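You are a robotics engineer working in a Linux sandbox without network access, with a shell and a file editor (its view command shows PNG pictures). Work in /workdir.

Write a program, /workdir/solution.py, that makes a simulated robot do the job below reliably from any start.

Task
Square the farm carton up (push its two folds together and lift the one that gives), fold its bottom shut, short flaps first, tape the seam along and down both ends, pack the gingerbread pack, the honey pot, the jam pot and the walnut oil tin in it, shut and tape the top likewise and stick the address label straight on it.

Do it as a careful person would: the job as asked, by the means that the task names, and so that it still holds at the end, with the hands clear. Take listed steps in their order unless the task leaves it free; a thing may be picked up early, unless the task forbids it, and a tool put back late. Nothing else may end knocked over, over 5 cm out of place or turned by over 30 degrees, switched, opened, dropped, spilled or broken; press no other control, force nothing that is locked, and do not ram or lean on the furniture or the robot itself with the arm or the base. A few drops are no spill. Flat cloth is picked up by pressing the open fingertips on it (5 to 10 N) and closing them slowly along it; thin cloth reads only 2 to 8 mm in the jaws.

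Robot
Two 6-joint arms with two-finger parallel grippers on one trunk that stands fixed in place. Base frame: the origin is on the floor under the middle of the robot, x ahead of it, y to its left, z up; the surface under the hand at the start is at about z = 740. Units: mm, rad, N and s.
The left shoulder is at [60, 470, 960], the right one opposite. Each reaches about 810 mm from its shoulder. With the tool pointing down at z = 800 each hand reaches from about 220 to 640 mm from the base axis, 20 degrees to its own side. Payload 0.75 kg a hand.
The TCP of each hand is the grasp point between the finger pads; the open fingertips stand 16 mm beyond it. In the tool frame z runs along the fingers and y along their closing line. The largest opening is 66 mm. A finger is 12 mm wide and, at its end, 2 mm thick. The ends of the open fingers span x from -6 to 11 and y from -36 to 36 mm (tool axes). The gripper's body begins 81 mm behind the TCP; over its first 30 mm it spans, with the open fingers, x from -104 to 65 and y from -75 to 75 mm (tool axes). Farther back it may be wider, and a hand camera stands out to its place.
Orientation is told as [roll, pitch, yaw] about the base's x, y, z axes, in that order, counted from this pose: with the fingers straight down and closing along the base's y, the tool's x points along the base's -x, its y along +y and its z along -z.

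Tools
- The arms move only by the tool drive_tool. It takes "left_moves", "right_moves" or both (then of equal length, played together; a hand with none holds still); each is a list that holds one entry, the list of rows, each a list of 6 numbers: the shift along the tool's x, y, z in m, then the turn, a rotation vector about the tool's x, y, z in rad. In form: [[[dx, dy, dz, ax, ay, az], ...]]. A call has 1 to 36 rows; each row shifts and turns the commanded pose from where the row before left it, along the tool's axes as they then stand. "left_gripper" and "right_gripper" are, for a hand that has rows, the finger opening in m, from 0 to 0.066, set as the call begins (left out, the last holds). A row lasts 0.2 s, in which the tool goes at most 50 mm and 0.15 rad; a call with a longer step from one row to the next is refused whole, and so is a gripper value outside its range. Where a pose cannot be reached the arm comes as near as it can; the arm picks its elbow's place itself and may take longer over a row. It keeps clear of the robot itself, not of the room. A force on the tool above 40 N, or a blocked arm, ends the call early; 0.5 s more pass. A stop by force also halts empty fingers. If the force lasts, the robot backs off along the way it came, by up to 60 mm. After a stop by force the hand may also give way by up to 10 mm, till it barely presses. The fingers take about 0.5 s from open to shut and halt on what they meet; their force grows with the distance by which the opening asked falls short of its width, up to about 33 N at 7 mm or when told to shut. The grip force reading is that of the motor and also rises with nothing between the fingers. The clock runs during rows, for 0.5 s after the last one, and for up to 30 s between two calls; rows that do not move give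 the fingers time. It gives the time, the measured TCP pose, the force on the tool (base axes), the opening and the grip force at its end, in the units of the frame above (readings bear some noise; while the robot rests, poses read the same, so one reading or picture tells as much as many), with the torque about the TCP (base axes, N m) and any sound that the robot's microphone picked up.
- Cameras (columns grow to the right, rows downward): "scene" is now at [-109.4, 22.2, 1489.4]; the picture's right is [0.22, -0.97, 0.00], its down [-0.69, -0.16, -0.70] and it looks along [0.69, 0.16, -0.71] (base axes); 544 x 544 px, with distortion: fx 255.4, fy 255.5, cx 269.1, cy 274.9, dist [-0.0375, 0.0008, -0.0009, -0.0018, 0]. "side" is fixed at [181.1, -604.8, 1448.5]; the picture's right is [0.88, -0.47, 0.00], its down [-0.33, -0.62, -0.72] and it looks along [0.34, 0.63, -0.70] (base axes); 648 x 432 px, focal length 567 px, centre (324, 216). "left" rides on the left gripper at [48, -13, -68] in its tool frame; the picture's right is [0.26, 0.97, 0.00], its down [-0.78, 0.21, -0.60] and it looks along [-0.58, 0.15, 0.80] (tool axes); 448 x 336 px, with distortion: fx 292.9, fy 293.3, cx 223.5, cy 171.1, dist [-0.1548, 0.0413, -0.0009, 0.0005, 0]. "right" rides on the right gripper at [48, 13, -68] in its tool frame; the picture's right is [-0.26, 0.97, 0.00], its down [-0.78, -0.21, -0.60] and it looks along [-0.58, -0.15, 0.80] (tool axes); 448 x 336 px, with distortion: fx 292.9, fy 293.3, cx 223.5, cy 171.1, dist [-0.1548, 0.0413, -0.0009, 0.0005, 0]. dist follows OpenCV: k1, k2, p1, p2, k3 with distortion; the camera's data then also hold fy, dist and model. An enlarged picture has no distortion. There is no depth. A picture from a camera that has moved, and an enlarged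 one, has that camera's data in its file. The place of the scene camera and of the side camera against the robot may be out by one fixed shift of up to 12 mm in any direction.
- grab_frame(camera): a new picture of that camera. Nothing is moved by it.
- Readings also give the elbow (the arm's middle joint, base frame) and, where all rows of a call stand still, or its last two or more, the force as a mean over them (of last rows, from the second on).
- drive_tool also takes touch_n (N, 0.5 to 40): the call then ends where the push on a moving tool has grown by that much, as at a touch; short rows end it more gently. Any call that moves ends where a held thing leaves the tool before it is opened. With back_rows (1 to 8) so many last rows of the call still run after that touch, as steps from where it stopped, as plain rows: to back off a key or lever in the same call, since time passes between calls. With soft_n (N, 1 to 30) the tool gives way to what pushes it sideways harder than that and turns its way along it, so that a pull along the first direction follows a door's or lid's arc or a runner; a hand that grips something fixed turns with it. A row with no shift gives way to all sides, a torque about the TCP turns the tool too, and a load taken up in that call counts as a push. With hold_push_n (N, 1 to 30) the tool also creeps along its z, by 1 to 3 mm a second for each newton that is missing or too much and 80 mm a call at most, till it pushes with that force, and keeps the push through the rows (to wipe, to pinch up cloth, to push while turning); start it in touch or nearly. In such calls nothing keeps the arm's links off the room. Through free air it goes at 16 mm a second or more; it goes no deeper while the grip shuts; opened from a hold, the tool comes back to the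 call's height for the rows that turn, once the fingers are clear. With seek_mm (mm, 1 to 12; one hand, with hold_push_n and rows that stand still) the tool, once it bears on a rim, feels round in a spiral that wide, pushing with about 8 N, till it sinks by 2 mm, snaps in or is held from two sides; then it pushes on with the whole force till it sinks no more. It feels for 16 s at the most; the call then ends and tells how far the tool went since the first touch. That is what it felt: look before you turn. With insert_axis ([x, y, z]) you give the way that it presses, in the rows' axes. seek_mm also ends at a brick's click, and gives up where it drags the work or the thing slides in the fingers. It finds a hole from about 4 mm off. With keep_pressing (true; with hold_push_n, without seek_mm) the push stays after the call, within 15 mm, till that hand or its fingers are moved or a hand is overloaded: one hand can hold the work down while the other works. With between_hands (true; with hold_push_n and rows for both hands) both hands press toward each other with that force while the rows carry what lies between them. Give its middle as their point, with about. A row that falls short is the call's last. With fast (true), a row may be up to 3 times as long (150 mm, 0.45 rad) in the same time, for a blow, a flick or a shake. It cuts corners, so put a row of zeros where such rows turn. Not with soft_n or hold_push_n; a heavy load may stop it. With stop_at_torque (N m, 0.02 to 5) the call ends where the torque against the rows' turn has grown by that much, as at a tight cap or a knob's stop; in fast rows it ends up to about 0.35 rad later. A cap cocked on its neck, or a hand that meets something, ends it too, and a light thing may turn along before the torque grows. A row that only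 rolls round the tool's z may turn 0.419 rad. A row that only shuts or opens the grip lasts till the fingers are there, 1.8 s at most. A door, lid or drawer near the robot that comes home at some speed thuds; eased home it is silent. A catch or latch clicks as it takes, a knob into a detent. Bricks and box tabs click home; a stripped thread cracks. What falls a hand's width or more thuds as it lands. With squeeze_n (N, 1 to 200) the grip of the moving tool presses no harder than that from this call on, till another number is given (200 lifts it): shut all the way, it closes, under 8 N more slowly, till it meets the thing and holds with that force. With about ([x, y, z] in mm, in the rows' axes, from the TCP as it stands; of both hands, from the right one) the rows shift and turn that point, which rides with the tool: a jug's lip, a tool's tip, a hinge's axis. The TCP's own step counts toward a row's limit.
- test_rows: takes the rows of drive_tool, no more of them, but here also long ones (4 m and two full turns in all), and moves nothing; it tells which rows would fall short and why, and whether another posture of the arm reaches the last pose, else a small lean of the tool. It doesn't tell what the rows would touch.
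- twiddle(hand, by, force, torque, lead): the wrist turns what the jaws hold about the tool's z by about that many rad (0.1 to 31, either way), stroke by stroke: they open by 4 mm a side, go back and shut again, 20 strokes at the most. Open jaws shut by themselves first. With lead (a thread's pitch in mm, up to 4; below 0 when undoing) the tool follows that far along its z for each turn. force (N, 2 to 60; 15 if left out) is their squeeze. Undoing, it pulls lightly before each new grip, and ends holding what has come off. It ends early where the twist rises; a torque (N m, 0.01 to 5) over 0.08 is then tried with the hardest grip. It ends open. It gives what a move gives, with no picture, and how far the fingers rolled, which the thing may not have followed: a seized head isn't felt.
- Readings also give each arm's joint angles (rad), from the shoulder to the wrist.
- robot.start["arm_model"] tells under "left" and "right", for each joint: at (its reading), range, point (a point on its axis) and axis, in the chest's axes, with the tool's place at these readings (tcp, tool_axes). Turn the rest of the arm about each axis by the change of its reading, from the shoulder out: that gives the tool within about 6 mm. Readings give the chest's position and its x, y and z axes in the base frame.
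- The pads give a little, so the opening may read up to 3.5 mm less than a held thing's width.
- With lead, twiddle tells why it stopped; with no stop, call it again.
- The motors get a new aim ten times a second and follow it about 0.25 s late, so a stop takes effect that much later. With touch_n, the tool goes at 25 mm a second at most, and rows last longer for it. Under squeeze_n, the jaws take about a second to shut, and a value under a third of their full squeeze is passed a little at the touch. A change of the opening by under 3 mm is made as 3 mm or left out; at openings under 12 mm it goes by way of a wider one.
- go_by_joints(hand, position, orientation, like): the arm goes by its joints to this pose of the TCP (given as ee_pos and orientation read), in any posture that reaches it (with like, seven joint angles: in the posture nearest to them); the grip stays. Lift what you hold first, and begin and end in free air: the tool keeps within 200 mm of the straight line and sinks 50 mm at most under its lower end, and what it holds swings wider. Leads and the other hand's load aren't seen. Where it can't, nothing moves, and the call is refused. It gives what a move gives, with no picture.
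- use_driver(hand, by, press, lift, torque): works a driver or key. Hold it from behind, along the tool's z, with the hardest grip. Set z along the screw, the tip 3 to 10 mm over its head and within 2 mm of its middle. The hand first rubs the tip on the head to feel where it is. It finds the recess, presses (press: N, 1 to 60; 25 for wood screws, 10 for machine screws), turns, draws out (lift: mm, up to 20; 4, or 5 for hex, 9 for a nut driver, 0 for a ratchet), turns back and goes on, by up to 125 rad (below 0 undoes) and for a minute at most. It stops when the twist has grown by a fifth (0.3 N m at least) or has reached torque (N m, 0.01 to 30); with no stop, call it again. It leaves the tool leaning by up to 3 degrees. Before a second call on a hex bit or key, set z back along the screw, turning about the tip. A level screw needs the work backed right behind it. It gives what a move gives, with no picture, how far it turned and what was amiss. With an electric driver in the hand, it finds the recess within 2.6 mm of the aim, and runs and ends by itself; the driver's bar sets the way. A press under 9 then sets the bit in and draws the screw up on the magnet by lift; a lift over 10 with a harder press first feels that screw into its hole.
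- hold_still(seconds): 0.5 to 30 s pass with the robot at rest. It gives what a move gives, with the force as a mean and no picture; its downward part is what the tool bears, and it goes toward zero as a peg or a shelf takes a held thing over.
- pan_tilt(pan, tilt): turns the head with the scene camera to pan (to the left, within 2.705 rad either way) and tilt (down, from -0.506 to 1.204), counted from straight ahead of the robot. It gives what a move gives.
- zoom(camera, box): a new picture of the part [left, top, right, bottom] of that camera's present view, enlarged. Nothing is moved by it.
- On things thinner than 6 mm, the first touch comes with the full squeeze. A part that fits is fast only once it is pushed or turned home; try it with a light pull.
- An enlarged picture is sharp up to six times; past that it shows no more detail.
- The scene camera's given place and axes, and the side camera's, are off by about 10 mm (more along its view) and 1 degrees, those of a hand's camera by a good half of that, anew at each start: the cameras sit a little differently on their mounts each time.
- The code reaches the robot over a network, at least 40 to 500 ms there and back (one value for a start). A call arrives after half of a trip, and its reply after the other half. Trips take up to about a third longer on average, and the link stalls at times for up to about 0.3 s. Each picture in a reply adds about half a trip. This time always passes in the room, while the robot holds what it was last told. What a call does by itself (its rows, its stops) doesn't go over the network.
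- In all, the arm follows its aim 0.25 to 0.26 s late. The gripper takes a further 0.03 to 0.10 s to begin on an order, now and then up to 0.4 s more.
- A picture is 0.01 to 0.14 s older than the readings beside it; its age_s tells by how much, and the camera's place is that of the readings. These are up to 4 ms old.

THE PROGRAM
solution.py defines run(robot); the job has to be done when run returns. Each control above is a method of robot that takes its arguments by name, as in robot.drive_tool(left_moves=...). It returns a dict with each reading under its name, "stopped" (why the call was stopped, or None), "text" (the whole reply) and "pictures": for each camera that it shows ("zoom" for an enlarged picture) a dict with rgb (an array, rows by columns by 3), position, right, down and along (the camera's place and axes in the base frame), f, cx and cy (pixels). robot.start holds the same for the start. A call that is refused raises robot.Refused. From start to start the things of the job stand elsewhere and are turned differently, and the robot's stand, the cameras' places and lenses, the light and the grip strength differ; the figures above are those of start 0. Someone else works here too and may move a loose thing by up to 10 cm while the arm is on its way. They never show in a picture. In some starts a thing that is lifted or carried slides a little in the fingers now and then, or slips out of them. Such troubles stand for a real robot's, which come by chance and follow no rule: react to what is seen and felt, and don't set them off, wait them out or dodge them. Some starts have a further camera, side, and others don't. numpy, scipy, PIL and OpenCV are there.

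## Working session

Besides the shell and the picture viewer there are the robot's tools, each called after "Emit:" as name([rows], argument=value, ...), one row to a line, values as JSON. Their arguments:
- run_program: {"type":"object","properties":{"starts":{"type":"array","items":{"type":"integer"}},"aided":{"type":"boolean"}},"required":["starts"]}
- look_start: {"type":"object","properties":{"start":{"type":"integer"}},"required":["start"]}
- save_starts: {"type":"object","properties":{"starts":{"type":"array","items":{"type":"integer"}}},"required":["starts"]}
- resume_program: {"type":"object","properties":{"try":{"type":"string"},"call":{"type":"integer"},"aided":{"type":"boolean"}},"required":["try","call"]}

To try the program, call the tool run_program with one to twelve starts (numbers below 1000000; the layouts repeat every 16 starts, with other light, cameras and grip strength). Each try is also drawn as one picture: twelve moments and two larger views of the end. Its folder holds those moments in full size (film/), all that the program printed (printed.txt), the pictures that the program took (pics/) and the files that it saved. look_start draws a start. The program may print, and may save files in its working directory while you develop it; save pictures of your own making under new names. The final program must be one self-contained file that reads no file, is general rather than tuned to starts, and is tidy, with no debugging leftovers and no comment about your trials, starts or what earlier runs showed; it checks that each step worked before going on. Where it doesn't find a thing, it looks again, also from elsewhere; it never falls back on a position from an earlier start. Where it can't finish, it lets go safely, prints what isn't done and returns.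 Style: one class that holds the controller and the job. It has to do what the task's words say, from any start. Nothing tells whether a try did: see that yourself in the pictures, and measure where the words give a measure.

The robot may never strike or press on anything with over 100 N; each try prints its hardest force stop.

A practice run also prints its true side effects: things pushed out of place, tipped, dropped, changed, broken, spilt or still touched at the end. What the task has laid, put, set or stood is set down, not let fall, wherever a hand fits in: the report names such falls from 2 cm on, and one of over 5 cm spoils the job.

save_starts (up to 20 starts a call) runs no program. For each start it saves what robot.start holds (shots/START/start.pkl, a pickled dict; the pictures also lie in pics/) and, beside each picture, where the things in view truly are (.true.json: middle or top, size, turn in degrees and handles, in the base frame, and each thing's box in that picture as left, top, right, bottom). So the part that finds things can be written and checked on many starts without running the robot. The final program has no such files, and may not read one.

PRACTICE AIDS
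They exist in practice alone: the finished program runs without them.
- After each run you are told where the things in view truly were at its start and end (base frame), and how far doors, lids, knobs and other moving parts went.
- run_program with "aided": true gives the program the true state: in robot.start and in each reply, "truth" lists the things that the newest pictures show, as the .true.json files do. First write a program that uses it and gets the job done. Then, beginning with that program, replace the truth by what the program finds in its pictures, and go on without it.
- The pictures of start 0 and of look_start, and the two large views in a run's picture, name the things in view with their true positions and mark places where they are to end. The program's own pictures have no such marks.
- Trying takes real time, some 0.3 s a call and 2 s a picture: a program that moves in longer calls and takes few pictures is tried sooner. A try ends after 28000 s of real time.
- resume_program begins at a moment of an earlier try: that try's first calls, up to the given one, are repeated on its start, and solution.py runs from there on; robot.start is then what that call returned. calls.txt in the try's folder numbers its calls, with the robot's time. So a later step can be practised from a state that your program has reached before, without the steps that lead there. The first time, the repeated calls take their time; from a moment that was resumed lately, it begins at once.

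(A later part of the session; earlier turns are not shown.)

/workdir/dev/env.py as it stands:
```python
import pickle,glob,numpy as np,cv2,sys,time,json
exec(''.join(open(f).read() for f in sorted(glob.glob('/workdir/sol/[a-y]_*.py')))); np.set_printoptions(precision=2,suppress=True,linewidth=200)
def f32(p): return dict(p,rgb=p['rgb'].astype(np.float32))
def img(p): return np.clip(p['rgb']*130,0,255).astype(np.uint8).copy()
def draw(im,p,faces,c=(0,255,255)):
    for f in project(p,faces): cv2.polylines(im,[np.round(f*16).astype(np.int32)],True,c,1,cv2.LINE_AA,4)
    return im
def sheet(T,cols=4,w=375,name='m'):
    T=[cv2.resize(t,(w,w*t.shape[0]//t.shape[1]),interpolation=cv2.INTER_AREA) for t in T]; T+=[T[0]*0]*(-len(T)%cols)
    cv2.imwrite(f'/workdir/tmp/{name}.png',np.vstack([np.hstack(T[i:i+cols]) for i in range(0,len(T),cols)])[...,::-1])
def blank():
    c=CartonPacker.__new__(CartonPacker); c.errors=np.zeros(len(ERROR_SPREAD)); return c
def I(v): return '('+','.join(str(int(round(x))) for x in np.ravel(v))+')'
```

View /workdir/tmp/m.png

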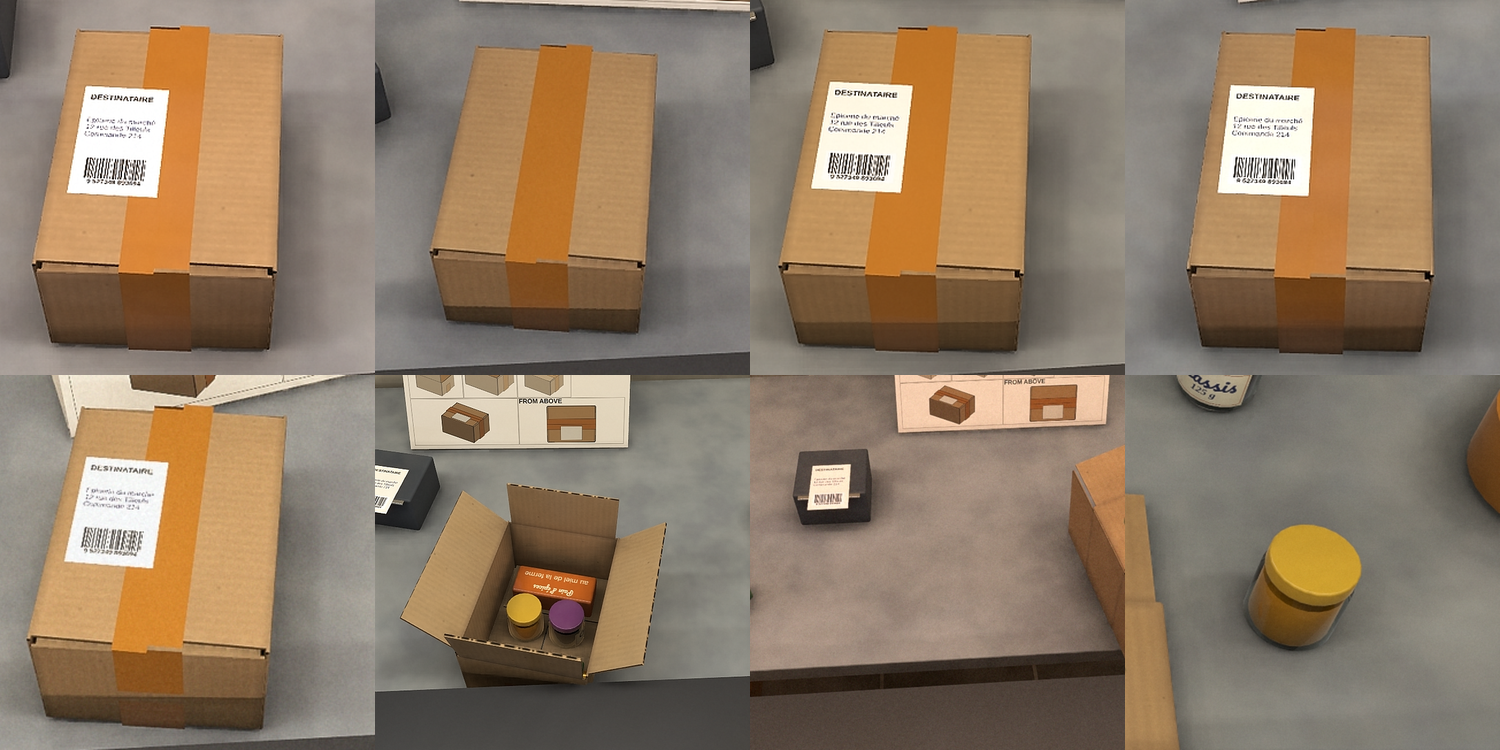

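```bash
cd /workdir; wc -l sol/*.py; cat sol/r_tape.py
```

```text
   201 sol/a_head.py
   117 sol/b_see.py
   120 sol/c_find.py
    71 sol/c_fold.py
    51 sol/d_room.py
   196 sol/m_control.py
    86 sol/n_calibrate.py
    88 sol/n_watch.py
   239 sol/o_clear.py
   274 sol/p_square.py
   208 sol/r_tape.py
   122 sol/s_pack.py
    94 sol/t_label.py
    47 sol/y_job.py
  1914 total

    # ---------------------------------------------------------------- the tape gun

    def gun_handle(self, lay, raised=0.0, grasp=GUN_GRASP):
        """The hand on the handle of the gun, which is raised from its `lay` by this angle about its nose."""
        nose = lay @ GUN_ROLLER @ shift(*GUN_NOSE) @ turn("y", raised)
        return place(*apply(nose, np.subtract(grasp, GUN_NOSE)), yaw_of(lay)) @ turn("y", -GUN_TILT) @ DOWN

    def gun_pivot(self):
        """How far the gun is from having tipped against the hand."""
        return np.degrees(rotation_vector(self.gun_grip @ inv(GUN_GRIP)))[1]

    def lift_gun(self, lay, squeeze):
        """Held not too firmly, the gun tips in the fingers as it rises, till its handle rests against the hand."""
        self.move(right=self.gun_handle(lay), step=12)
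        self.grip(right=0, wait=6, squeeze_n=squeeze)
        del self.things["tape gun"]
        self.load["right"], self.gun_grip, self.put_back["right"] = GUN_LOAD, GUN_GRIP, self.lay_gun_down
        self.move(right=[self.gun_handle(lay, raised) for raised in range(0, 29, 4)], step=14, wait=2)
        self.grip(right=0, squeeze_n=200)
        self.move(right=shift(z=90) @ self.aim["right"], step=20)
        self.gun_grip = self.see_gun()

    def locate_gun(self):
        """Where the gun lies. If someone else has moved it, that is its place from now on."""
        last_seen = self.things["tape gun"]
        lay = self.find("tape gun")
        if distance(lay, last_seen) > 20:
            self.gun_home = lay
        return lay

    def take_gun(self):
        """Takes the gun; again if it has been moved, has slid in the fingers or hasn't tipped all the way."""
        squeeze = 24
        for _ in range(6):
            lay = self.locate_gun()
            self.swing("right", shift(z=HOVER) @ self.gun_handle(lay), USUAL_POSTURE)
            self.move(right=shift(z=60) @ self.gun_handle(lay), grip={"right": 50})
            if not self.lies_still("tape gun"):
                self.rise("right", TABLE + 200)
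                self.park("right")
                continue
            with suppress(Stopped):
                self.lift_gun(lay, squeeze)
                if self.gun_pivot() > 10:
                    squeeze -= 4
                elif distance(self.gun_grip, GUN_GRIP) < 23:
                    self.put_back["right"] = self.put_gun_back
                    return
            self.lay_gun_down()
        raise Failed("the tape gun can't be picked up")

    def gun_pose(self, top, x, z, steep, twist=0.0, y=0.0):
        """The tool pose with the roller at (x, z) over the seam and the gun raised by `steep`.

        The gun gives by turning about the fingers, so it is pressed on a wall by a twist of the hand about them.
        """
        return top @ shift(x, y, z) @ turn("y", steep) @ turn("x", 90) @ self.gun_grip @ turn("z", twist)

    def roll(self, top, *path, **options):
        return self.move(right=[self.gun_pose(top, *at) for at in path], **options)

    def press_on_wall(self, top, at, twists):
        """Presses the roller on a wall, harder till the tape is heard to take. Gives that twist, or None."""
        before = len(self.heard)
        for twist in twists:
            self.roll(top, (*at, twist, 2), step=6, wait=1)
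            if self.has_heard("rip", before):
                return twist
        return None

    def start_tape(self, top):
        """Sticks the tape's end on the far wall and rolls up it and over half the seam. The aim lies in the carton."""
        for _ in range(4):
            self.roll(top, (135, 30, 80, 0, -70), step=20, wait=1)
            self.gun_grip = self.see_gun()
            self.roll(top, (137, 20, 80), (137, -37, 88), step=14)
            twist = self.press_on_wall(top, (120, -37, 90), range(8, 24, 3))
            self.heard.clear()
            for harder in (4, 8):
                if twist and not self.has_heard("rip"):
                    self.roll(top, *[(120, z, 90, twist + harder, 2) for z in (-37, -13)], step=5, wait=2)
            self.roll(top, (128, -13, 88), (128, 26, 84), (96, 30, 84), step=10, wait=1)
            if twist:
                self.gun_grip = self.see_gun(1)
                self.roll(top, (92, 22, 84), (92, 1, 84), step=6, wait=1)
                self.roll(top, (-15, 1, 84, 0, 4), step=8)
                if not self.has_heard("snap"):
                    return
                self.roll(top, (-10, 40, 84), step=12)
        raise Stopped("the tape doesn't take at the far end")

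    def roll_over_edge(self, top):
        """Rolls on along the seam, the roller trailing the hand, till the gun sinks over the near edge."""
        self.roll(top, (-100, 1, 84, 0, 4), step=8, wait=1)
        level = self.pose("right")[2, 3]
        for x in range(-110, -141, -5):
            self.roll(top, (x, 1, 84, 0, 4), step=5, wait=1)
            if self.pose("right")[2, 3] < level - 2:
                break
        self.roll(top, (x, 22, 84), (-102, 40, 84), step=10)

    def roll_down_wall(self, top):
        """Presses the tape on the near wall and rolls down till the roller is seen low enough. True if it took."""
        self.roll(top, (-138, 22, 28), step=10, wait=1)
        self.gun_grip = self.see_gun(2)
        self.roll(top, (-140, 10, 26), (-140, -24, 26), step=9)
        twist = self.press_on_wall(top, (-119, -24, 26), range(-2, -18, -3))
        if twist:
            self.roll(top, (-117, -46, 31, twist - 2, 4), step=5, wait=1)
            roller = inv(top) @ self.pose("right") @ inv(self.see_gun(2))
            self.move(right=shift(z=-np.clip(roller[2, 3] + 47, 0, 14)) @ self.aim["right"], step=4, wait=1)
        self.roll(top, (-136, -28, 32), step=8)
        return twist is not None

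    def end_tape(self, top):
        """Tapes the near half of the seam and the near wall, and tears the tape off. True if it is in one piece."""
        self.move(left=self.seam_pose(top, 30), step=12)
        self.move(left=[self.flap_pose(top, 1, -75, 90, 20, 35), self.flap_pose(top, 1, -40, 90, 28, 25),
                        self.flap_pose(top, 1, -40, 90, 28, -12)], grip={"left": 0}, step=14)
        self.roll_over_edge(top)
        self.flip_wrist("right", inv(self.gun_grip)[:3, 3], self.gun_pose(top, -102, 42, 38), (1.7, 0, 2, 1.8, -0.8, 0.7))
        whole = any(self.roll_down_wall(top) for _ in range(3)) and not self.has_heard("snap")
        self.roll(top, (-146, 0, 38), (-160, 60, 38), (-100, 110, 45), step=14)
        return whole

    def lower_gun(self):
        """Sets the gun's nose down, however it hangs in the fingers, and lowers its handle."""
        self.move(right=shift(z=110) @ self.gun_handle(self.gun_home, 31))
        with suppress(Stopped):
            self.gun_grip = self.see_gun(tipped=(0, 25, 50))
        hanging = 31 - min(3, self.gun_pivot())
        grasp = np.clip(self.gun_grip[:3, 3], (-220, 33, -8), (-170, 33, 6))
        arc = [self.gun_handle(self.gun_home, raised, grasp) for raised in np.linspace(hanging, 0, int(hanging / 4))]
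        self.move(right=shift(z=22) @ arc[0], step=18)
        self.move(right=arc, step=9, wait=1)

    def lay_gun_down(self):
        """Lays the gun in its place, unless it has already left the fingers, and looks where it lies."""
        for _ in range(3):
            with suppress(Stopped):
                if "tape gun" not in self.things and self.holds_something("right"):
                    self.lower_gun()
                break
        self.load["right"], self.things["tape gun"] = NO_LOAD, self.gun_home
        self.put_back.pop("right", None)
        self.grip(right=50, squeeze_n=200)
        self.rise("right", max(self.aim["right"][2, 3] + 30, TABLE + 200))
        self.park("right")
        with suppress(Failed):
            self.find("tape gun")

    def put_gun_back(self):
        self.rise("right", self.aim["right"][2, 3] + self.upper_face()[2, 3] + 70
                  - (self.aim["right"] @ inv(self.gun_grip))[2, 3])
        self.flip_wrist("right", (0, 0, 0), place(330, -330, 1120, 45) @ turn("y", -10) @ DOWN, (0.5, -0.5, 2, 0, 1, 0))
        self.lay_gun_down()

    def tidy_gun(self):
        """Brings the gun back to its place if it has slipped from the fingers and lies elsewhere."""
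        for _ in range(3):
            lay = self.locate_gun()
            if distance(lay, self.gun_home) < 35 and abs(wrap(yaw_of(lay) - yaw_of(self.gun_home))) < 20:
                return
            self.take_gun()
            self.lay_gun_down()
        raise Failed("the tape gun doesn't come to lie in its place")

    def tape_lies(self):
        """Whether tape is seen all along the seam and down the near wall; it is more strongly coloured than card."""
        top = self.upper_face()
        picture = self.look(top[:3, 3], 170)

        def strength(x0, x1, z0, z1, y):
            return np.median(sample(tint(picture)[..., 1], project(picture, apply(top, lattice(x0, x1, y - 12, y + 12, z0, z1, 4)))))

        stretches = [(x, x + 32, 0, 0) for x in range(-96, 96, 32)] + [(-LONG - 2, -LONG - 2, -30, -12)]
        return all(strength(*stretch, 0) > 0.12 + min(strength(*stretch, y) for y in (-52, 52)) for stretch in stretches)

    def tape(self, top):
        """Tapes the upper face, which the left hand keeps shut. Tells whether the tape was laid in one piece."""
        self.take_gun()
        rise = 932 - top[2, 3]
        self.roll(top, (160, 40 + 0.6 * rise, 45, 0, -260), (150, 25 + 0.3 * rise, 70, 0, -140), step=25)
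        self.start_tape(top)
        whole = self.end_tape(top)
        self.put_gun_back()
        self.move(left=[shift(z=40) @ self.aim["left"], shift(y=200, z=100) @ self.aim["left"]])
        self.park("left")
        return whole

    def seal(self, shut):
        """Shuts the upper face by `shut` and tapes it; again, if the tape isn't all there or doesn't hold."""
        spot = TAPE_SPOT if self.carton.posture == "bottom up" else BOX_SPOT
        for _ in range(4):
            try:
                shut(self.upper_face())
                self.see_carton(flaps=SHUT)
                whole = self.tape(self.upper_face())
            except Stopped:
                whole = False
                self.back_off()
            self.see_carton(*(self.carton._replace(flaps=flaps) for flaps in SPRUNG), flaps=SHUT)
            if whole and self.carton.flaps == SHUT and self.tape_lies():
                return
            self.slide_carton(spot)
            shut = self.shut_long_flaps_again
        raise Failed("the tape doesn't hold")
```

```bash
cd /workdir; cat sol/m_control.py sol/y_job.py; ls runs | tail -12
```

```text
class CartonPacker:
    """The controller of both arms and the job."""

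    def __init__(self, robot):
        self.robot = robot
        self.reading = dict(robot.start)
        self.heard = []
        self.errors = np.zeros(len(ERROR_SPREAD))
        self.grey = np.ones(3, np.float32)
        self.things = {"platform": place(0, 0)}
        self.load = {hand: NO_LOAD for hand in SIDE}
        self.put_back = {}
        self.carton = self.gun_home = self.gun_grip = self.scene = self.backdrop = None
        self.aim, self.sent, self.joints, self.heading = {}, {}, {}, {}
        self.take_measured()

    # ---------------------------------------------------------------- moving

    def call(self, control, **arguments):
        try:
            reply = getattr(self.robot, control)(**arguments)
        except self.robot.Refused as refusal:
            self.take_measured()
            raise Stopped(f"{control} was refused: {refusal}") from refusal
        self.reading.update(reply)
        self.heard += [line for line in reply["text"].splitlines() if line.startswith("heard")]
        return reply

    def has_heard(self, sound, since=0):
        return any(sound in line for line in self.heard[since:])

    def pose(self, hand):
        return true_tool(self.errors, hand, self.measured_joints(hand))

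    def measured_joints(self, hand):
        return np.delete(self.reading[hand + "_joint angles"], 2)

    def width(self, hand):
        return self.reading[hand + "_width"]

    def force(self, hand):
        return np.linalg.norm(self.reading[hand + "_wrist_force"])

    def solve(self, hand, pose, near=None, margin=0.04):
        """The joint readings at which the tool truly has this pose, or None."""
        offsets, foot = arm_errors(self.errors, hand)
        joints = solve_arm(hand, inv(foot) @ pose, offsets + (self.joints[hand] if near is None else near), margin)
        return None if joints is None else joints - offsets

    def command_for(self, hand, joints, heading):
        """The pose to command so that the soft joints, moving in `heading`, come to `joints`."""
        own, carried = weight_torques(hand, joints, self.load[hand])
        friction = JOINT_FRICTION + FRICTION_BY_TORQUE * np.abs(own + carried)
        sag = SAG_BY_OWN_WEIGHT * own + SAG_BY_LOAD * carried
        return arm_frames(hand, np.clip(joints + heading * friction - sag, JOINT_LOW, JOINT_HIGH))[1]

    def swing(self, hand, pose, near=None):
        """Goes by the joints through free air, which also makes the commanded pose known."""
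        joints = self.solve(hand, pose, near)
        if joints is None:
            raise Stopped(f"the {hand} hand can't reach a pose")
        heading = np.clip((joints - self.joints[hand]) / 0.05, -1, 1)
        sent = self.command_for(hand, joints, heading)
        reply = self.call("go_by_joints", hand=hand, position=sent[:3, 3].tolist(),
                          orientation=Rotation.from_matrix((sent @ DOWN)[:3, :3]).as_euler("xyz").tolist(),
                          like=np.insert(joints, 2, 0).tolist())
        self.aim[hand], self.sent[hand], self.joints[hand], self.heading[hand] = pose, sent, joints, heading
        if reply["stopped"]:
            self.take_measured()
            raise Stopped(f"the {hand} hand met something on its way")

    def flip_wrist(self, hand, point, pose, near):
        """Goes through the straight wrist to its other posture, keeping `point` (tool frame) on its way."""
        first, last = self.joints[hand], self.solve(hand, pose, near)
        if last is None:
            raise Stopped(f"the {hand} hand can't reach a pose")
        start, end = apply(self.aim[hand], point), apply(pose, point)
        path = []
        for share in np.linspace(0, 1, 21)[1:]:
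            joints, goal = first + share * (last - first), start + share * (end - start)
            joints[:3] = least_squares(
                lambda arm: apply(true_tool(self.errors, hand, np.r_[arm, joints[3:]]), point) - goal, joints[:3]).x
            path.append(true_tool(self.errors, hand, joints))
        return self.move(**{hand: path}, step=45)

    def take_measured(self):
        for hand in SIDE:
            self.joints[hand], self.heading[hand] = self.measured_joints(hand), np.zeros(6)
            self.aim[hand], self.sent[hand] = self.pose(hand), arm_frames(hand, self.joints[hand])[1]

    def sample(self, paths, step):
        """Cuts the hands' paths, which are played together, into the poses of single rows."""
        count = max(len(path) for path in paths.values())
        poses = {hand: [self.aim[hand]] for hand in paths}
        for i in range(count):
            legs = {hand: (poses[hand][-1], path[min(i, len(path) - 1)]) for hand, path in paths.items()}
            rows = max(max(np.linalg.norm(b[:3, 3] - a[:3, 3]) / step,
                           np.linalg.norm(rotation_vector(inv(a) @ b)) / np.clip(step / 120, 0, max(0.1, step / 350)))
                       for a, b in legs.values())
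            rows = max(1, int(np.ceil(rows - 0.01)))
            for hand, (a, b) in legs.items():
                poses[hand] += [blend(a, b, (k + 1) / rows) for k in range(rows)]
        return {hand: samples[1:] for hand, samples in poses.items()}

    def plan_rows(self, hand, poses):
        """For each pose the state that the hand is in once it is there."""
        joints, heading, states = self.joints[hand], self.heading[hand], []
        for pose in poses:
            after = self.solve(hand, pose, joints)
            if after is None or np.abs(after - joints).max() > 1.2:
                raise Stopped(f"the {hand} hand can't reach {pose[:3, 3].round()}")
            heading = np.clip(heading + (after - joints) / 0.004, -1, 1)
            joints = after
            states.append((pose, self.command_for(hand, joints, heading), joints, heading))
        return states

    def move(self, left=None, right=None, step=30.0, grip=None, wait=0, may_stop=False, **options):
        """Moves through a pose or a list of poses, `step` mm a row. False if it was stopped."""
        paths = {hand: path if isinstance(path, list) else [path]
                 for hand, path in (("left", left), ("right", right)) if path is not None}
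        states = {hand: self.plan_rows(hand, poses + poses[-1:] * wait)
                  for hand, poses in self.sample(paths, step).items()}
        rows = {hand: [] for hand in paths}
        for now in zip(*states.values()):
            legs = [(self.sent[hand], state[1]) for hand, state in zip(paths, now)]
            parts = 1 + int(max(max(np.linalg.norm(b[:3, 3] - a[:3, 3]) / 49,
                                    np.linalg.norm(rotation_vector(inv(a) @ b)) / 0.147) for a, b in legs))
            for hand, state, (a, b) in zip(paths, now, legs):
                for k in range(parts):
                    change = inv(blend(a, b, k / parts)) @ blend(a, b, (k + 1) / parts)
                    rows[hand].append([*(change[:3, 3] / 1000).tolist(), *rotation_vector(change).tolist()])
                self.aim[hand], self.sent[hand], self.joints[hand], self.heading[hand] = state
        options.update({hand + "_gripper": opening / 1000 for hand, opening in (grip or {}).items()})
        for first in range(0, len(next(iter(rows.values()))), 36):
            reply = self.call("drive_tool", **options,
                              **{hand + "_moves": [rows[hand][first:first + 36]] for hand in paths})
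            if reply["stopped"] or any("out of reach" in key for key in reply):
                self.take_measured()
                if may_stop:
                    return False
                raise Stopped(reply["stopped"] or "a pose was out of reach")
        return True

    def both(self, poses_of, **options):
        """Moves both hands; `poses_of` gives a hand's path from its side, +1 or -1."""
        return self.move(poses_of(1), poses_of(-1), **options)

    def grip(self, left=None, right=None, wait=3, **options):
        openings = {hand: opening for hand, opening in (("left", left), ("right", right)) if opening is not None}
        return self.move(**{hand: self.aim[hand] for hand in openings}, grip=openings, wait=wait, **options)

    def holds_something(self, hand):
        self.grip(**{hand: 0})
        return self.width(hand) > 10

    def touch_down(self, push, **poses):
        """Lowers the hands in small steps, from a little over these poses, till each bears on something with `push` N."""
        def borne(hand):
            return self.reading[hand + "_wrist_force"][2]

        self.move(**{hand: shift(z=9) @ pose for hand, pose in poses.items()}, step=5, wait=2)
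        free = {hand: min(borne(hand), 10) for hand in poses}
        for _ in range(12):
            lower = {hand: shift(z=-1.5) @ self.aim[hand] for hand in poses if borne(hand) - free[hand] < push}
            if lower:
                self.move(**lower, wait=1)

    def park(self, *hands):
        for hand in hands:
            self.swing(hand, place(330, SIDE[hand] * 470, 1130) @ DOWN, USUAL_POSTURE)

    def rise(self, hand, height):
        """Goes straight up, as far as the arm can, to this height."""
        for z in np.arange(height, self.aim[hand][2, 3], -25):
            with suppress(Failed):
                return self.move(**{hand: at_height(self.aim[hand], z)}, step=16)

    def back_off(self):
        """Puts back what the hands hold, lets go of the carton, and takes the hands up and away."""
        self.take_measured()
        for hand in list(self.put_back) * 3:
            if hand in self.put_back:
                with suppress(Failed):
                    self.put_back[hand]()
        self.put_back.clear()
        for hand in SIDE:
            self.load[hand] = NO_LOAD
            with suppress(Failed):
                self.grip(**{hand: min(66, self.width(hand) + 12)}, squeeze_n=200)
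        for hand in SIDE:
            self.rise(hand, self.aim[hand][2, 3] + 60)
        for hand in SIDE:
            self.rise(hand, 1070)
        self.park(*sorted(SIDE, key=lambda hand: -self.aim[hand][2, 3]))

    # ---------------------------------------------------------------- the job

    def look_round(self):
        self.aim_head()
        self.calibrate()
        self.survey()

    def turn_over(self):
        self.tidy_gun()
        self.change_carton(self.tip_over, posture="on its end", pose=TURN_SPOT, flaps=OPEN)
        self.change_carton(self.turn_upright, posture="upright", pose=BOX_SPOT, flaps=OPEN)

    def pack_all(self):
        self.change_carton(self.splay_long_flaps, flaps=SPLAYED)
        for name in GOODS:
            self.pack(name)

    def stick_label(self):
        askew = self.take_label()
        for action in (lambda: self.lay_label(askew), lambda: self.press_label(self.see_label())):
            try:
                action()
            except Stopped:
                self.back_off()
        if abs(yaw_of(inv(self.carton.pose) @ self.see_label())) > 8:
            raise Failed("the label lies askew")

    def do_job(self):
        steps = [("finding the things", self.look_round),
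                 ("squaring the carton up", self.square_up),
                 ("folding the bottom", self.fold_bottom),
                 ("taping the bottom", lambda: self.seal(self.shut_long_flaps)),
                 ("turning the carton over", self.turn_over),
                 ("packing", self.pack_all),
                 ("shutting and taping the top", lambda: self.seal(self.shut_top)),
                 ("sticking the label on", self.stick_label),
                 ("putting the tape gun in its place", self.tidy_gun)]
        for done, (_, step) in enumerate(steps):
            try:
                step()
            except Failed as failure:
                with suppress(Failed):
                    self.back_off()
                print(f"Stopped, because {failure}. Not done: {', '.join(name for name, _ in steps[done:])}.")
                return
        print("The carton is packed, taped and labelled.")
139_start45
139_start47
139_start54
140_start45
141_start48
141_start49
141_start50
141_start51
141_start52
141_start53
141_start55
141_start61
```

```bash
cd /workdir; cat runs/141_start51/printed.txt | cut -c1-220 | tail -50; cat dev/harness.py | head -120
```

```text
== cal 60   jump 74 jam pot (430,-259,0) (387,-286,0)
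  pry 184 210 (315,4,5) 8.8 True (17)
== squared 219 == folded 284  R(-126,-5,-46)== taped 355 341:snap
== over 382 == packed 458  R(-123,-15,-36)  back_off 524 a pose was out of reach
  jump 534 tape gun (347,-499,-2) (369,-492,-6)
 g595(-190,-10)(13,-6) R(-117,-1,-35) R(-119,0,-33) g732(-189,-11)(13,-6) R(-118,0,-34)FAILED Failed taped2 497:r 498:r 501:r 502:rr 505:rr 506:r 518:r 523:snap 569:r 570:r 573:r 574:rr 577:rr 578:r 597:r 598:r 600:snapr
#752 l p(329,471,1130) e(-1,1,0) r(0,0,0) F(0,0,-6) w0.0
#752 r p(331,-470,1131) e(1,0,1) r(0,0,0) F(-6,-1,-5) w49.6
      ('(352,-92,797)', 171.0, 90)


# ===== dev harness =====
import pickle, sys, traceback
np.set_printoptions(precision=2,suppress=True,linewidth=200)
def I(v): return '('+','.join(str(int(round(x))) for x in np.ravel(v))+')'
def P(p): return I([*p[:2,3],yaw_of(p)])
class Dev(CartonPacker):
    use_truth=True; verbose=1
    def __init__(s,robot,src=None,mark=None):
        s.dry=robot.__class__.__name__=='Fake'
        if src:
            s.put_back={}; s.gun_home=None
            s.marks=pickle.load(open(f'/workdir/runs/{src}/marks.pkl','rb')); n,state=s.marks[mark]
            s.marks={k:v for k,v in s.marks.items() if v[0]<=n}; dry=s.dry
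            s.__dict__.update(pickle.loads(state)); s.robot=robot; s.dry=dry; s.gun_home=s.things['tape gun'] if s.gun_home is None else s.gun_home; s.carton=s.carton and Carton(*s.carton); pickle.dump(s.marks,open('marks.pkl','wb'))
        else:
            s.n=0; s.seen={}; s.truth={}; s.marks={}; s.off=np.zeros(2)
            super().__init__(robot); s.note(robot.start)
        s.snaps=0; s.w={'left':66,'right':66}
        if s.dry and not src: s.backdrop=0; s.things=pickle.load(open('/workdir/dev/lay.pkl','rb'))[robot.number%16]; s.things['flat carton']=place(400,-100); s.gun_home=s.things['tape gun']
    def note(s,r):
        t=r.get('truth')
        if t:
            t=t['things'] if isinstance(t,dict) and 'things' in t else t
            if isinstance(t,dict): t=[x for v in t.values() for x in (v['things'] if isinstance(v,dict) else v)]
            s.seen={x['name']:x for x in t}; s.truth.update(s.seen)
    def call(s,control,**k):
        n=len(s.heard); r=super().call(control,**k); s.n+=1; s.note(r)
        who='/'.join(f.name for f in traceback.extract_stack()[:-1] if f.name not in('move','both','grip','roll','swing','call','<lambda>','<module>') and 'solution' in f.filename)[-40:]
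        if r.get('stopped'): print(f'  #{s.n} {who} STOPPED',r['stopped'][8:90])
        for key in r:
            if control=='drive_tool' and not key.startswith(('left','right','stops so','chest','head','time','stopped','text','pictures','truth','dry','heard')): print(f'  #{s.n}',key[:40],str(r[key])[:110])
        if len(s.heard)>n: s.sounds=getattr(s,'sounds',[])+[(f'{s.n}:'+','.join(h[7:] for h in s.heard[n:]).replace('rip','r').replace(', ',''))]
        return r
    def move(s,left=None,right=None,**k):
        show=k.pop('show',False); ok=super().move(left,right,**k)
        for h,x in (('left',left),('right',right)):
            if x is not None and (show or s.verbose>1): s.show(h)
            if x is not None and not s.dry:
                who=[f.name for f in traceback.extract_stack()[:-1] if f.name not in('move','both','grip','roll','flip_wrist','set_down')][-1]
                with open('forces.pkl','ab') as f: pickle.dump((s.n,who,h,s.measured_joints(h),s.joints[h],s.heading[h],s.load[h],s.reading[h+'_wrist_force'],s.reading[h+'_moment'],s.pose(h),s.aim[h]),f)
        return ok
    def show(s,h):
        p,a=s.pose(h),s.aim[h]
        print(f"#{s.n} {h[0]} p{I(p[:3,3])} e{I(p[:3,3]-a[:3,3])} r{I(np.degrees(rotation_vector(p@inv(a))))} F{I(s.reading[h+'_wrist_force'])} w{s.width(h)}")
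    def mark(s,name):
        st={k:v for k,v in s.__dict__.items() if k not in('robot','marks') and not callable(v)}; st['reading']={k:v for k,v in s.reading.items() if k!='pictures'}
        st['carton']=st.get('carton') and tuple(st['carton']); st['sounds']=[]; s.marks[name]=(s.n,pickle.dumps(st)); pickle.dump(s.marks,open('marks.pkl','wb'))
        print(f"== {name} {s.n}",*(x for x in getattr(s,'sounds',()) if x.split(':')[1].strip('r')),end='\n' if name in ('label','taped') else ' '); s.sounds=[]
    # dry-run stand-ins
    def measured_joints(s,h): return s.joints[h] if s.dry and h in s.joints else super().measured_joints(h)
    def width(s,h): return s.w[h] if s.dry else super().width(h)
    def pick(s,name,choose):
        def chosen(pose):
            h=choose(pose); s.w[GOODS[name][0]]=GOODS[name][1][int(abs(h[1,1])>0.7)]; return h
        return super().pick(name,chosen)
    def pry_open(s,front,height):
        if s.dry:
            with suppress(AttributeError): super().pry_open(front,height)
            return True
        n=s.n; ok=super().pry_open(front,height); print('  pry',n,s.n,P(front),height,ok,I(s.force('right'))); return ok
    def look(s,c,r):
        if s.dry: return {'pose':shift(-109,0,1490)@turn('z',-90)@turn('x',-141),'f':340.,'cx':272.,'cy':272.,'rgb':np.ones((544,544,3),np.float32)}
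        return super().look(c,r)
    def look_closely(s,name,pose): return (s.things[name],float(not(name=='label' and s.aim['left'][1,3]<200))) if s.dry else super().look_closely(name,pose)
    def take_gun(s,*a):
        s.w['right']=22; super().take_gun(*a)
    def pose(s,h): return s.aim[h] if s.dry and h in s.aim else super().pose(h)
    def begin(s):
        if s.dry: return s.park(*SIDE)
        s.aim_head(); s.calibrate(); s.survey(); s.pic()
        k=[k for k in GOODS if k in s.truth]
        if k: s.off=np.median([s.things[n][:2,3]-s.truth[n]['centre'][:2] for n in k],0)
        s.mark('cal')
    def pic(s,cam='scene'): return s.call('grab_frame',camera=cam)['pictures'][cam]
    def state(s):
        return ' '.join(f"{''.join(w[0] for w in k.split()[2:4])}={t['now']:.0f}" for k,t in sorted(s.seen.items()) if 'now' in t)
    def peek(s,tag=''):
        s.pic(); t=s.seen.get('farm carton'); print('   ',tag,s.state(),t and (I(t['centre']),t['yaw'],t['tilt']))
    def zoomat(s,P,mag=4,cam='scene'):
        pic=s.pic(cam); H,W=pic['rgb'].shape[:2]; d=np.array(P)-pic['position']; z=d@pic['along']
        w,h=W/mag/2,H/mag/2; u=np.clip(pic['cx']+pic['f']*(d@pic['right'])/z,w,W-w); v=np.clip(pic['cy']+pic['f']*(d@pic['down'])/z,h,H-h)
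        return s.call('zoom',camera=cam,box=[int(u-w),int(v-h),int(u+w),int(v+h)])['pictures']['zoom']
    def centre(s,k): return np.array(s.seen[k]['centre'],float)+(*s.off,0)
    def evidence(s,p,*colours):
        e=super().evidence(p,*colours); s.last=(dict(p,rgb=p['rgb'].astype(np.float16),tint=None),e.astype(np.float16)); return e
    def snap(s,tag,extra):
        if not getattr(s,'last',None): return
        p,e=s.last; s.last=None; del p['tint']
        pickle.dump((tag,p,s.seen,s.off,extra,{h:(s.pose(h),s.width(h)) for h in SIDE},s.things,e),open(f'snap_{s.n:03d}_{tag}.pkl','wb'))
    def lies_still(s,name):
        if s.dry: return True
        p,m=s.look_closely(name,s.things[name]); d=distance(p,s.things[name]); ok=super().lies_still(name)
        if not ok or m<0.72 or d>(4 if name in GOODS else 7): print('  still',s.n,name,'%.2f %.0f'%(m,d),ok)
        return ok
    def find(s,name,*a):
        old=s.things.get(name); p=super().find(name,*a)
        if old is not None and name!='flat carton' and distance(old,p)>16: print('  jump',s.n,name,P(old),P(p))
        return p
    def see_label(s):
        if s.dry: return s.label_spot()
        p=super().see_label(); d=inv(s.label_spot())@p; print(' label',I(d[:2,3]),'%.1f'%yaw_of(d),end=' '); return p
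    def plan_label(s,l):
        p=super().plan_label(l); print(' plan',p,end=' '); return p
    def back_off(s):
        e=sys.exc_info()[1]; print('  back_off',s.n,str(e)[:60] if e and 'row' not in str(e) else ''); super().back_off()
    def see_carton(s,*o,**k):
        want=s.carton._replace(**k)
        if s.dry: s.carton=want; return want.pose
        try: return super().see_carton(*o,**k)
        finally:
            c=s.carton; s.snap('carton',(tuple(want),tuple(c))); t=s.seen.get('farm carton')
            e=t and I(min((apply(c.pose,(0,y,0))[:2]-s.centre('farm carton')[:2] for y in ((0,) if c.posture=='on its side' else (-82,82))),key=np.linalg.norm))
            if s.verbose or c.match<0.975 or e and max(map(abs,eval(e)))>8 or distance(c.pose,want.pose)>35 or c.posture!=want.posture or not np.allclose(c.flaps,want.flaps,atol=14): print('  ',s.n,c.posture[-6:],P(c.pose),round(c.corner),I(c.flaps),'%.3f'%c.match,e or '',s.state() if s.verbose>1 else '')
    def tape_lies(s):
        if s.dry: return True
        ok=super().tape_lies(); ok or print("    tape NOT all there",s.n); return ok
    def has_heard(s,x,*a): return x=='rip' if s.dry else super().has_heard(x,*a)
```

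```bash
cd /workdir; sed -n 515,537p runs/141_start51/calls.txt | cut -c1-200; cat tmp/f.py; python3 tmp/f.py 141_start51 put_gun_back lower_gun lay_gun_down rise end_tape roll_down_wall | cut -c1-170 | head -70
```

```text
515 945.2 s drive_tool
516 946.5 s drive_tool
517 947.9 s drive_tool
518 949.2 s drive_tool
519 951.0 s drive_tool
520 951.2 s zoom
521 952.9 s drive_tool
522 954.7 s drive_tool
523 958.8 s drive_tool
524 961.4 s drive_tool
525 966.3 s drive_tool
526 967.9 s drive_tool
527 970.6 s drive_tool
528 970.8 s zoom
529 973.1 s drive_tool
530 977.0 s drive_tool
531 978.6 s drive_tool
532 981.8 s drive_tool
533 983.6 s go_by_joints
534 983.8 s zoom
535 985.5 s drive_tool
536 987.9 s drive_tool
537 989.4 s drive_tool
exec(open('/workdir/dev/env.py').read())
for fn in sorted(glob.glob(f'/workdir/runs/{sys.argv[1]}*/forces.pkl')):
    f=open(fn,'rb'); print(fn.split('/')[-2]); last=None
    while True:
        try: n,who,h,qm,q,hd,load,F,M,p,a=pickle.load(f)
        except EOFError: break
        if who in sys.argv[2:]: print(('\n' if n!=last else '')+f" {n} {h[0]} tip{I(apply(p,(0,0,16)))} e{I(apply(p,(0,0,16))-apply(a,(0,0,16)))} F{I(F)}",end=''); last=n
    print()
141_start51

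 72 r tip(432,-257,930) e(0,2,0) F(0,-1,-6)
 321 l tip(270,-50,969) e(-4,-1,7) F(-1,6,-5)
 322 l tip(325,-12,934) e(1,-5,14) F(2,-4,17)
 330 r tip(138,3,1111) e(-2,1,1) F(4,-10,-7)
 331 r tip(82,14,1067) e(-1,1,0) F(3,-5,-3)
 333 r tip(75,16,1017) e(-2,0,1) F(0,1,1)
 337 r tip(102,15,1006) e(-8,3,0) F(-9,10,-6)
 339 r tip(103,15,1007) e(-7,3,0) F(-8,9,-7)
 340 r tip(92,12,1026) e(-1,0,-1) F(1,2,-10)
 341 r tip(158,-2,1190) e(0,0,-2) F(-2,2,-9)
 342 r tip(330,-328,1104) e(-2,0,0) F(-6,-5,-12)
 344 r tip(347,-517,950) e(-1,-2,-1) F(1,0,1)
 346 r tip(337,-516,855) e(-2,0,-1) F(2,-1,2)
 347 r tip(307,-517,746) e(1,-2,1) F(4,-1,3)
 348 r tip(305,-517,745) e(-1,-3,-1) F(2,0,2)
 349 r tip(306,-516,924) e(-1,-2,0) F(1,1,-7)
 503 l tip(272,10,882) e(-3,0,-1) F(0,3,-6)
 504 l tip(327,53,855) e(4,-2,14) F(-2,6,19)
 511 r tip(136,54,1032) e(-1,-1,0) F(4,-10,-4)
 512 r tip(79,65,990) e(-1,1,2) F(4,-11,-2)
 514 r tip(72,66,940) e(-2,1,2) F(0,2,0)
 519 r tip(97,66,930) e(-10,2,2) F(-9,10,-8)
 521 r tip(98,65,918) e(-9,1,1) F(-6,2,2)
 522 r tip(88,62,948) e(-2,-1,-1) F(1,0,-10)
 523 r tip(157,51,1114) e(0,-1,0) F(-2,2,-9)
 525 r tip(336,-333,1118) e(4,-5,14) F(-7,-4,-12)
 527 r tip(359,-517,961) e(11,-1,10) F(0,0,3)
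 529 r tip(355,-512,865) e(14,3,9) F(1,0,1)
 530 r tip(328,-509,755) e(20,5,9) F(1,-1,3)
 531 r tip(327,-509,753) e(19,5,8) F(-2,-1,2)
 532 r tip(321,-514,932) e(13,0,8) F(1,0,-7)
 537 l tip(323,56,901) e(-4,4,-15) F(-2,1,-6)
 538 r tip(330,-469,1173) e(0,1,-1) F(-8,0,-9)
 539 l tip(326,52,1043) e(-1,1,-15) F(-1,1,-7)
 575 l tip(274,6,883) e(-3,-1,0) F(1,2,-6)
 576 l tip(327,50,856) e(3,-3,15) F(-1,7,18)
 583 r tip(137,52,1033) e(-1,-1,1) F(2,-10,-5)
 584 r tip(81,61,991) e(-1,0,2) F(3,-10,-2)
 586 r tip(75,62,939) e(0,-1,2) F(-1,2,0)
 593 r tip(94,58,946) e(3,-2,-3) F(-4,9,-9)
 594 r tip(80,62,989) e(-1,-1,0) F(1,0,-11)
 596 r tip(74,64,940) e(0,-1,1) F(0,2,0)
 598 r tip(99,64,930) e(-8,0,1) F(-9,9,-11)
 600 r tip(100,63,919) e(-7,0,1) F(-4,1,2)
 601 r tip(89,61,949) e(-1,-1,-1) F(0,0,-12)
 602 r tip(156,50,1114) e(0,-1,-1) F(-1,2,-10)
 603 r tip(331,-330,1104) e(-1,-2,-1) F(-8,-3,-12)
 605 r tip(346,-519,952) e(-2,-4,1) F(0,1,1)
 607 r tip(340,-517,857) e(-1,-2,1) F(1,0,1)
 608 r tip(309,-518,747) e(0,-4,2) F(3,0,3)
 609 r tip(307,-518,746) e(-1,-4,1) F(1,-1,4)
 610 r tip(307,-517,924) e(-1,-3,0) F(1,0,-7)
 648 l tip(275,4,884) e(-3,-2,1) F(0,2,-6)
 649 l tip(329,48,856) e(4,-3,15) F(-3,7,20)
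 656 r tip(139,49,1033) e(0,-1,1) F(2,-10,-5)
 657 r tip(82,60,990) e(0,1,1) F(4,-10,-3)
 659 r tip(74,60,940) e(-1,0,2) F(0,2,0)
 662 r tip(97,62,929) e(-12,3,0) F(-9,11,-10)
 664 r tip(99,60,916) e(-10,1,1) F(-6,1,1)
 665 r tip(89,57,948) e(-2,0,-1) F(0,2,-11)
 666 r tip(159,47,1113) e(1,0,-2) F(-2,1,-9)
 667 r tip(332,-330,1104) e(0,-2,-1) F(-8,-4,-11)
 669 r tip(347,-518,951) e(-1,-2,0) F(1,0,1)
 671 r tip(341,-515,861) e(-1,0,-1) F(2,0,2)
 672 r tip(306,-514,746) e(1,0,1) F(2,-2,8)
 673 r tip(304,-515,744) e(-2,-1,-1) F(1,-1,4)
 674 r tip(305,-517,923) e(0,-2,-2) F(2,1,-7)
 712 l tip(278,3,883) e(-1,-1,0) F(0,3,-6)
```

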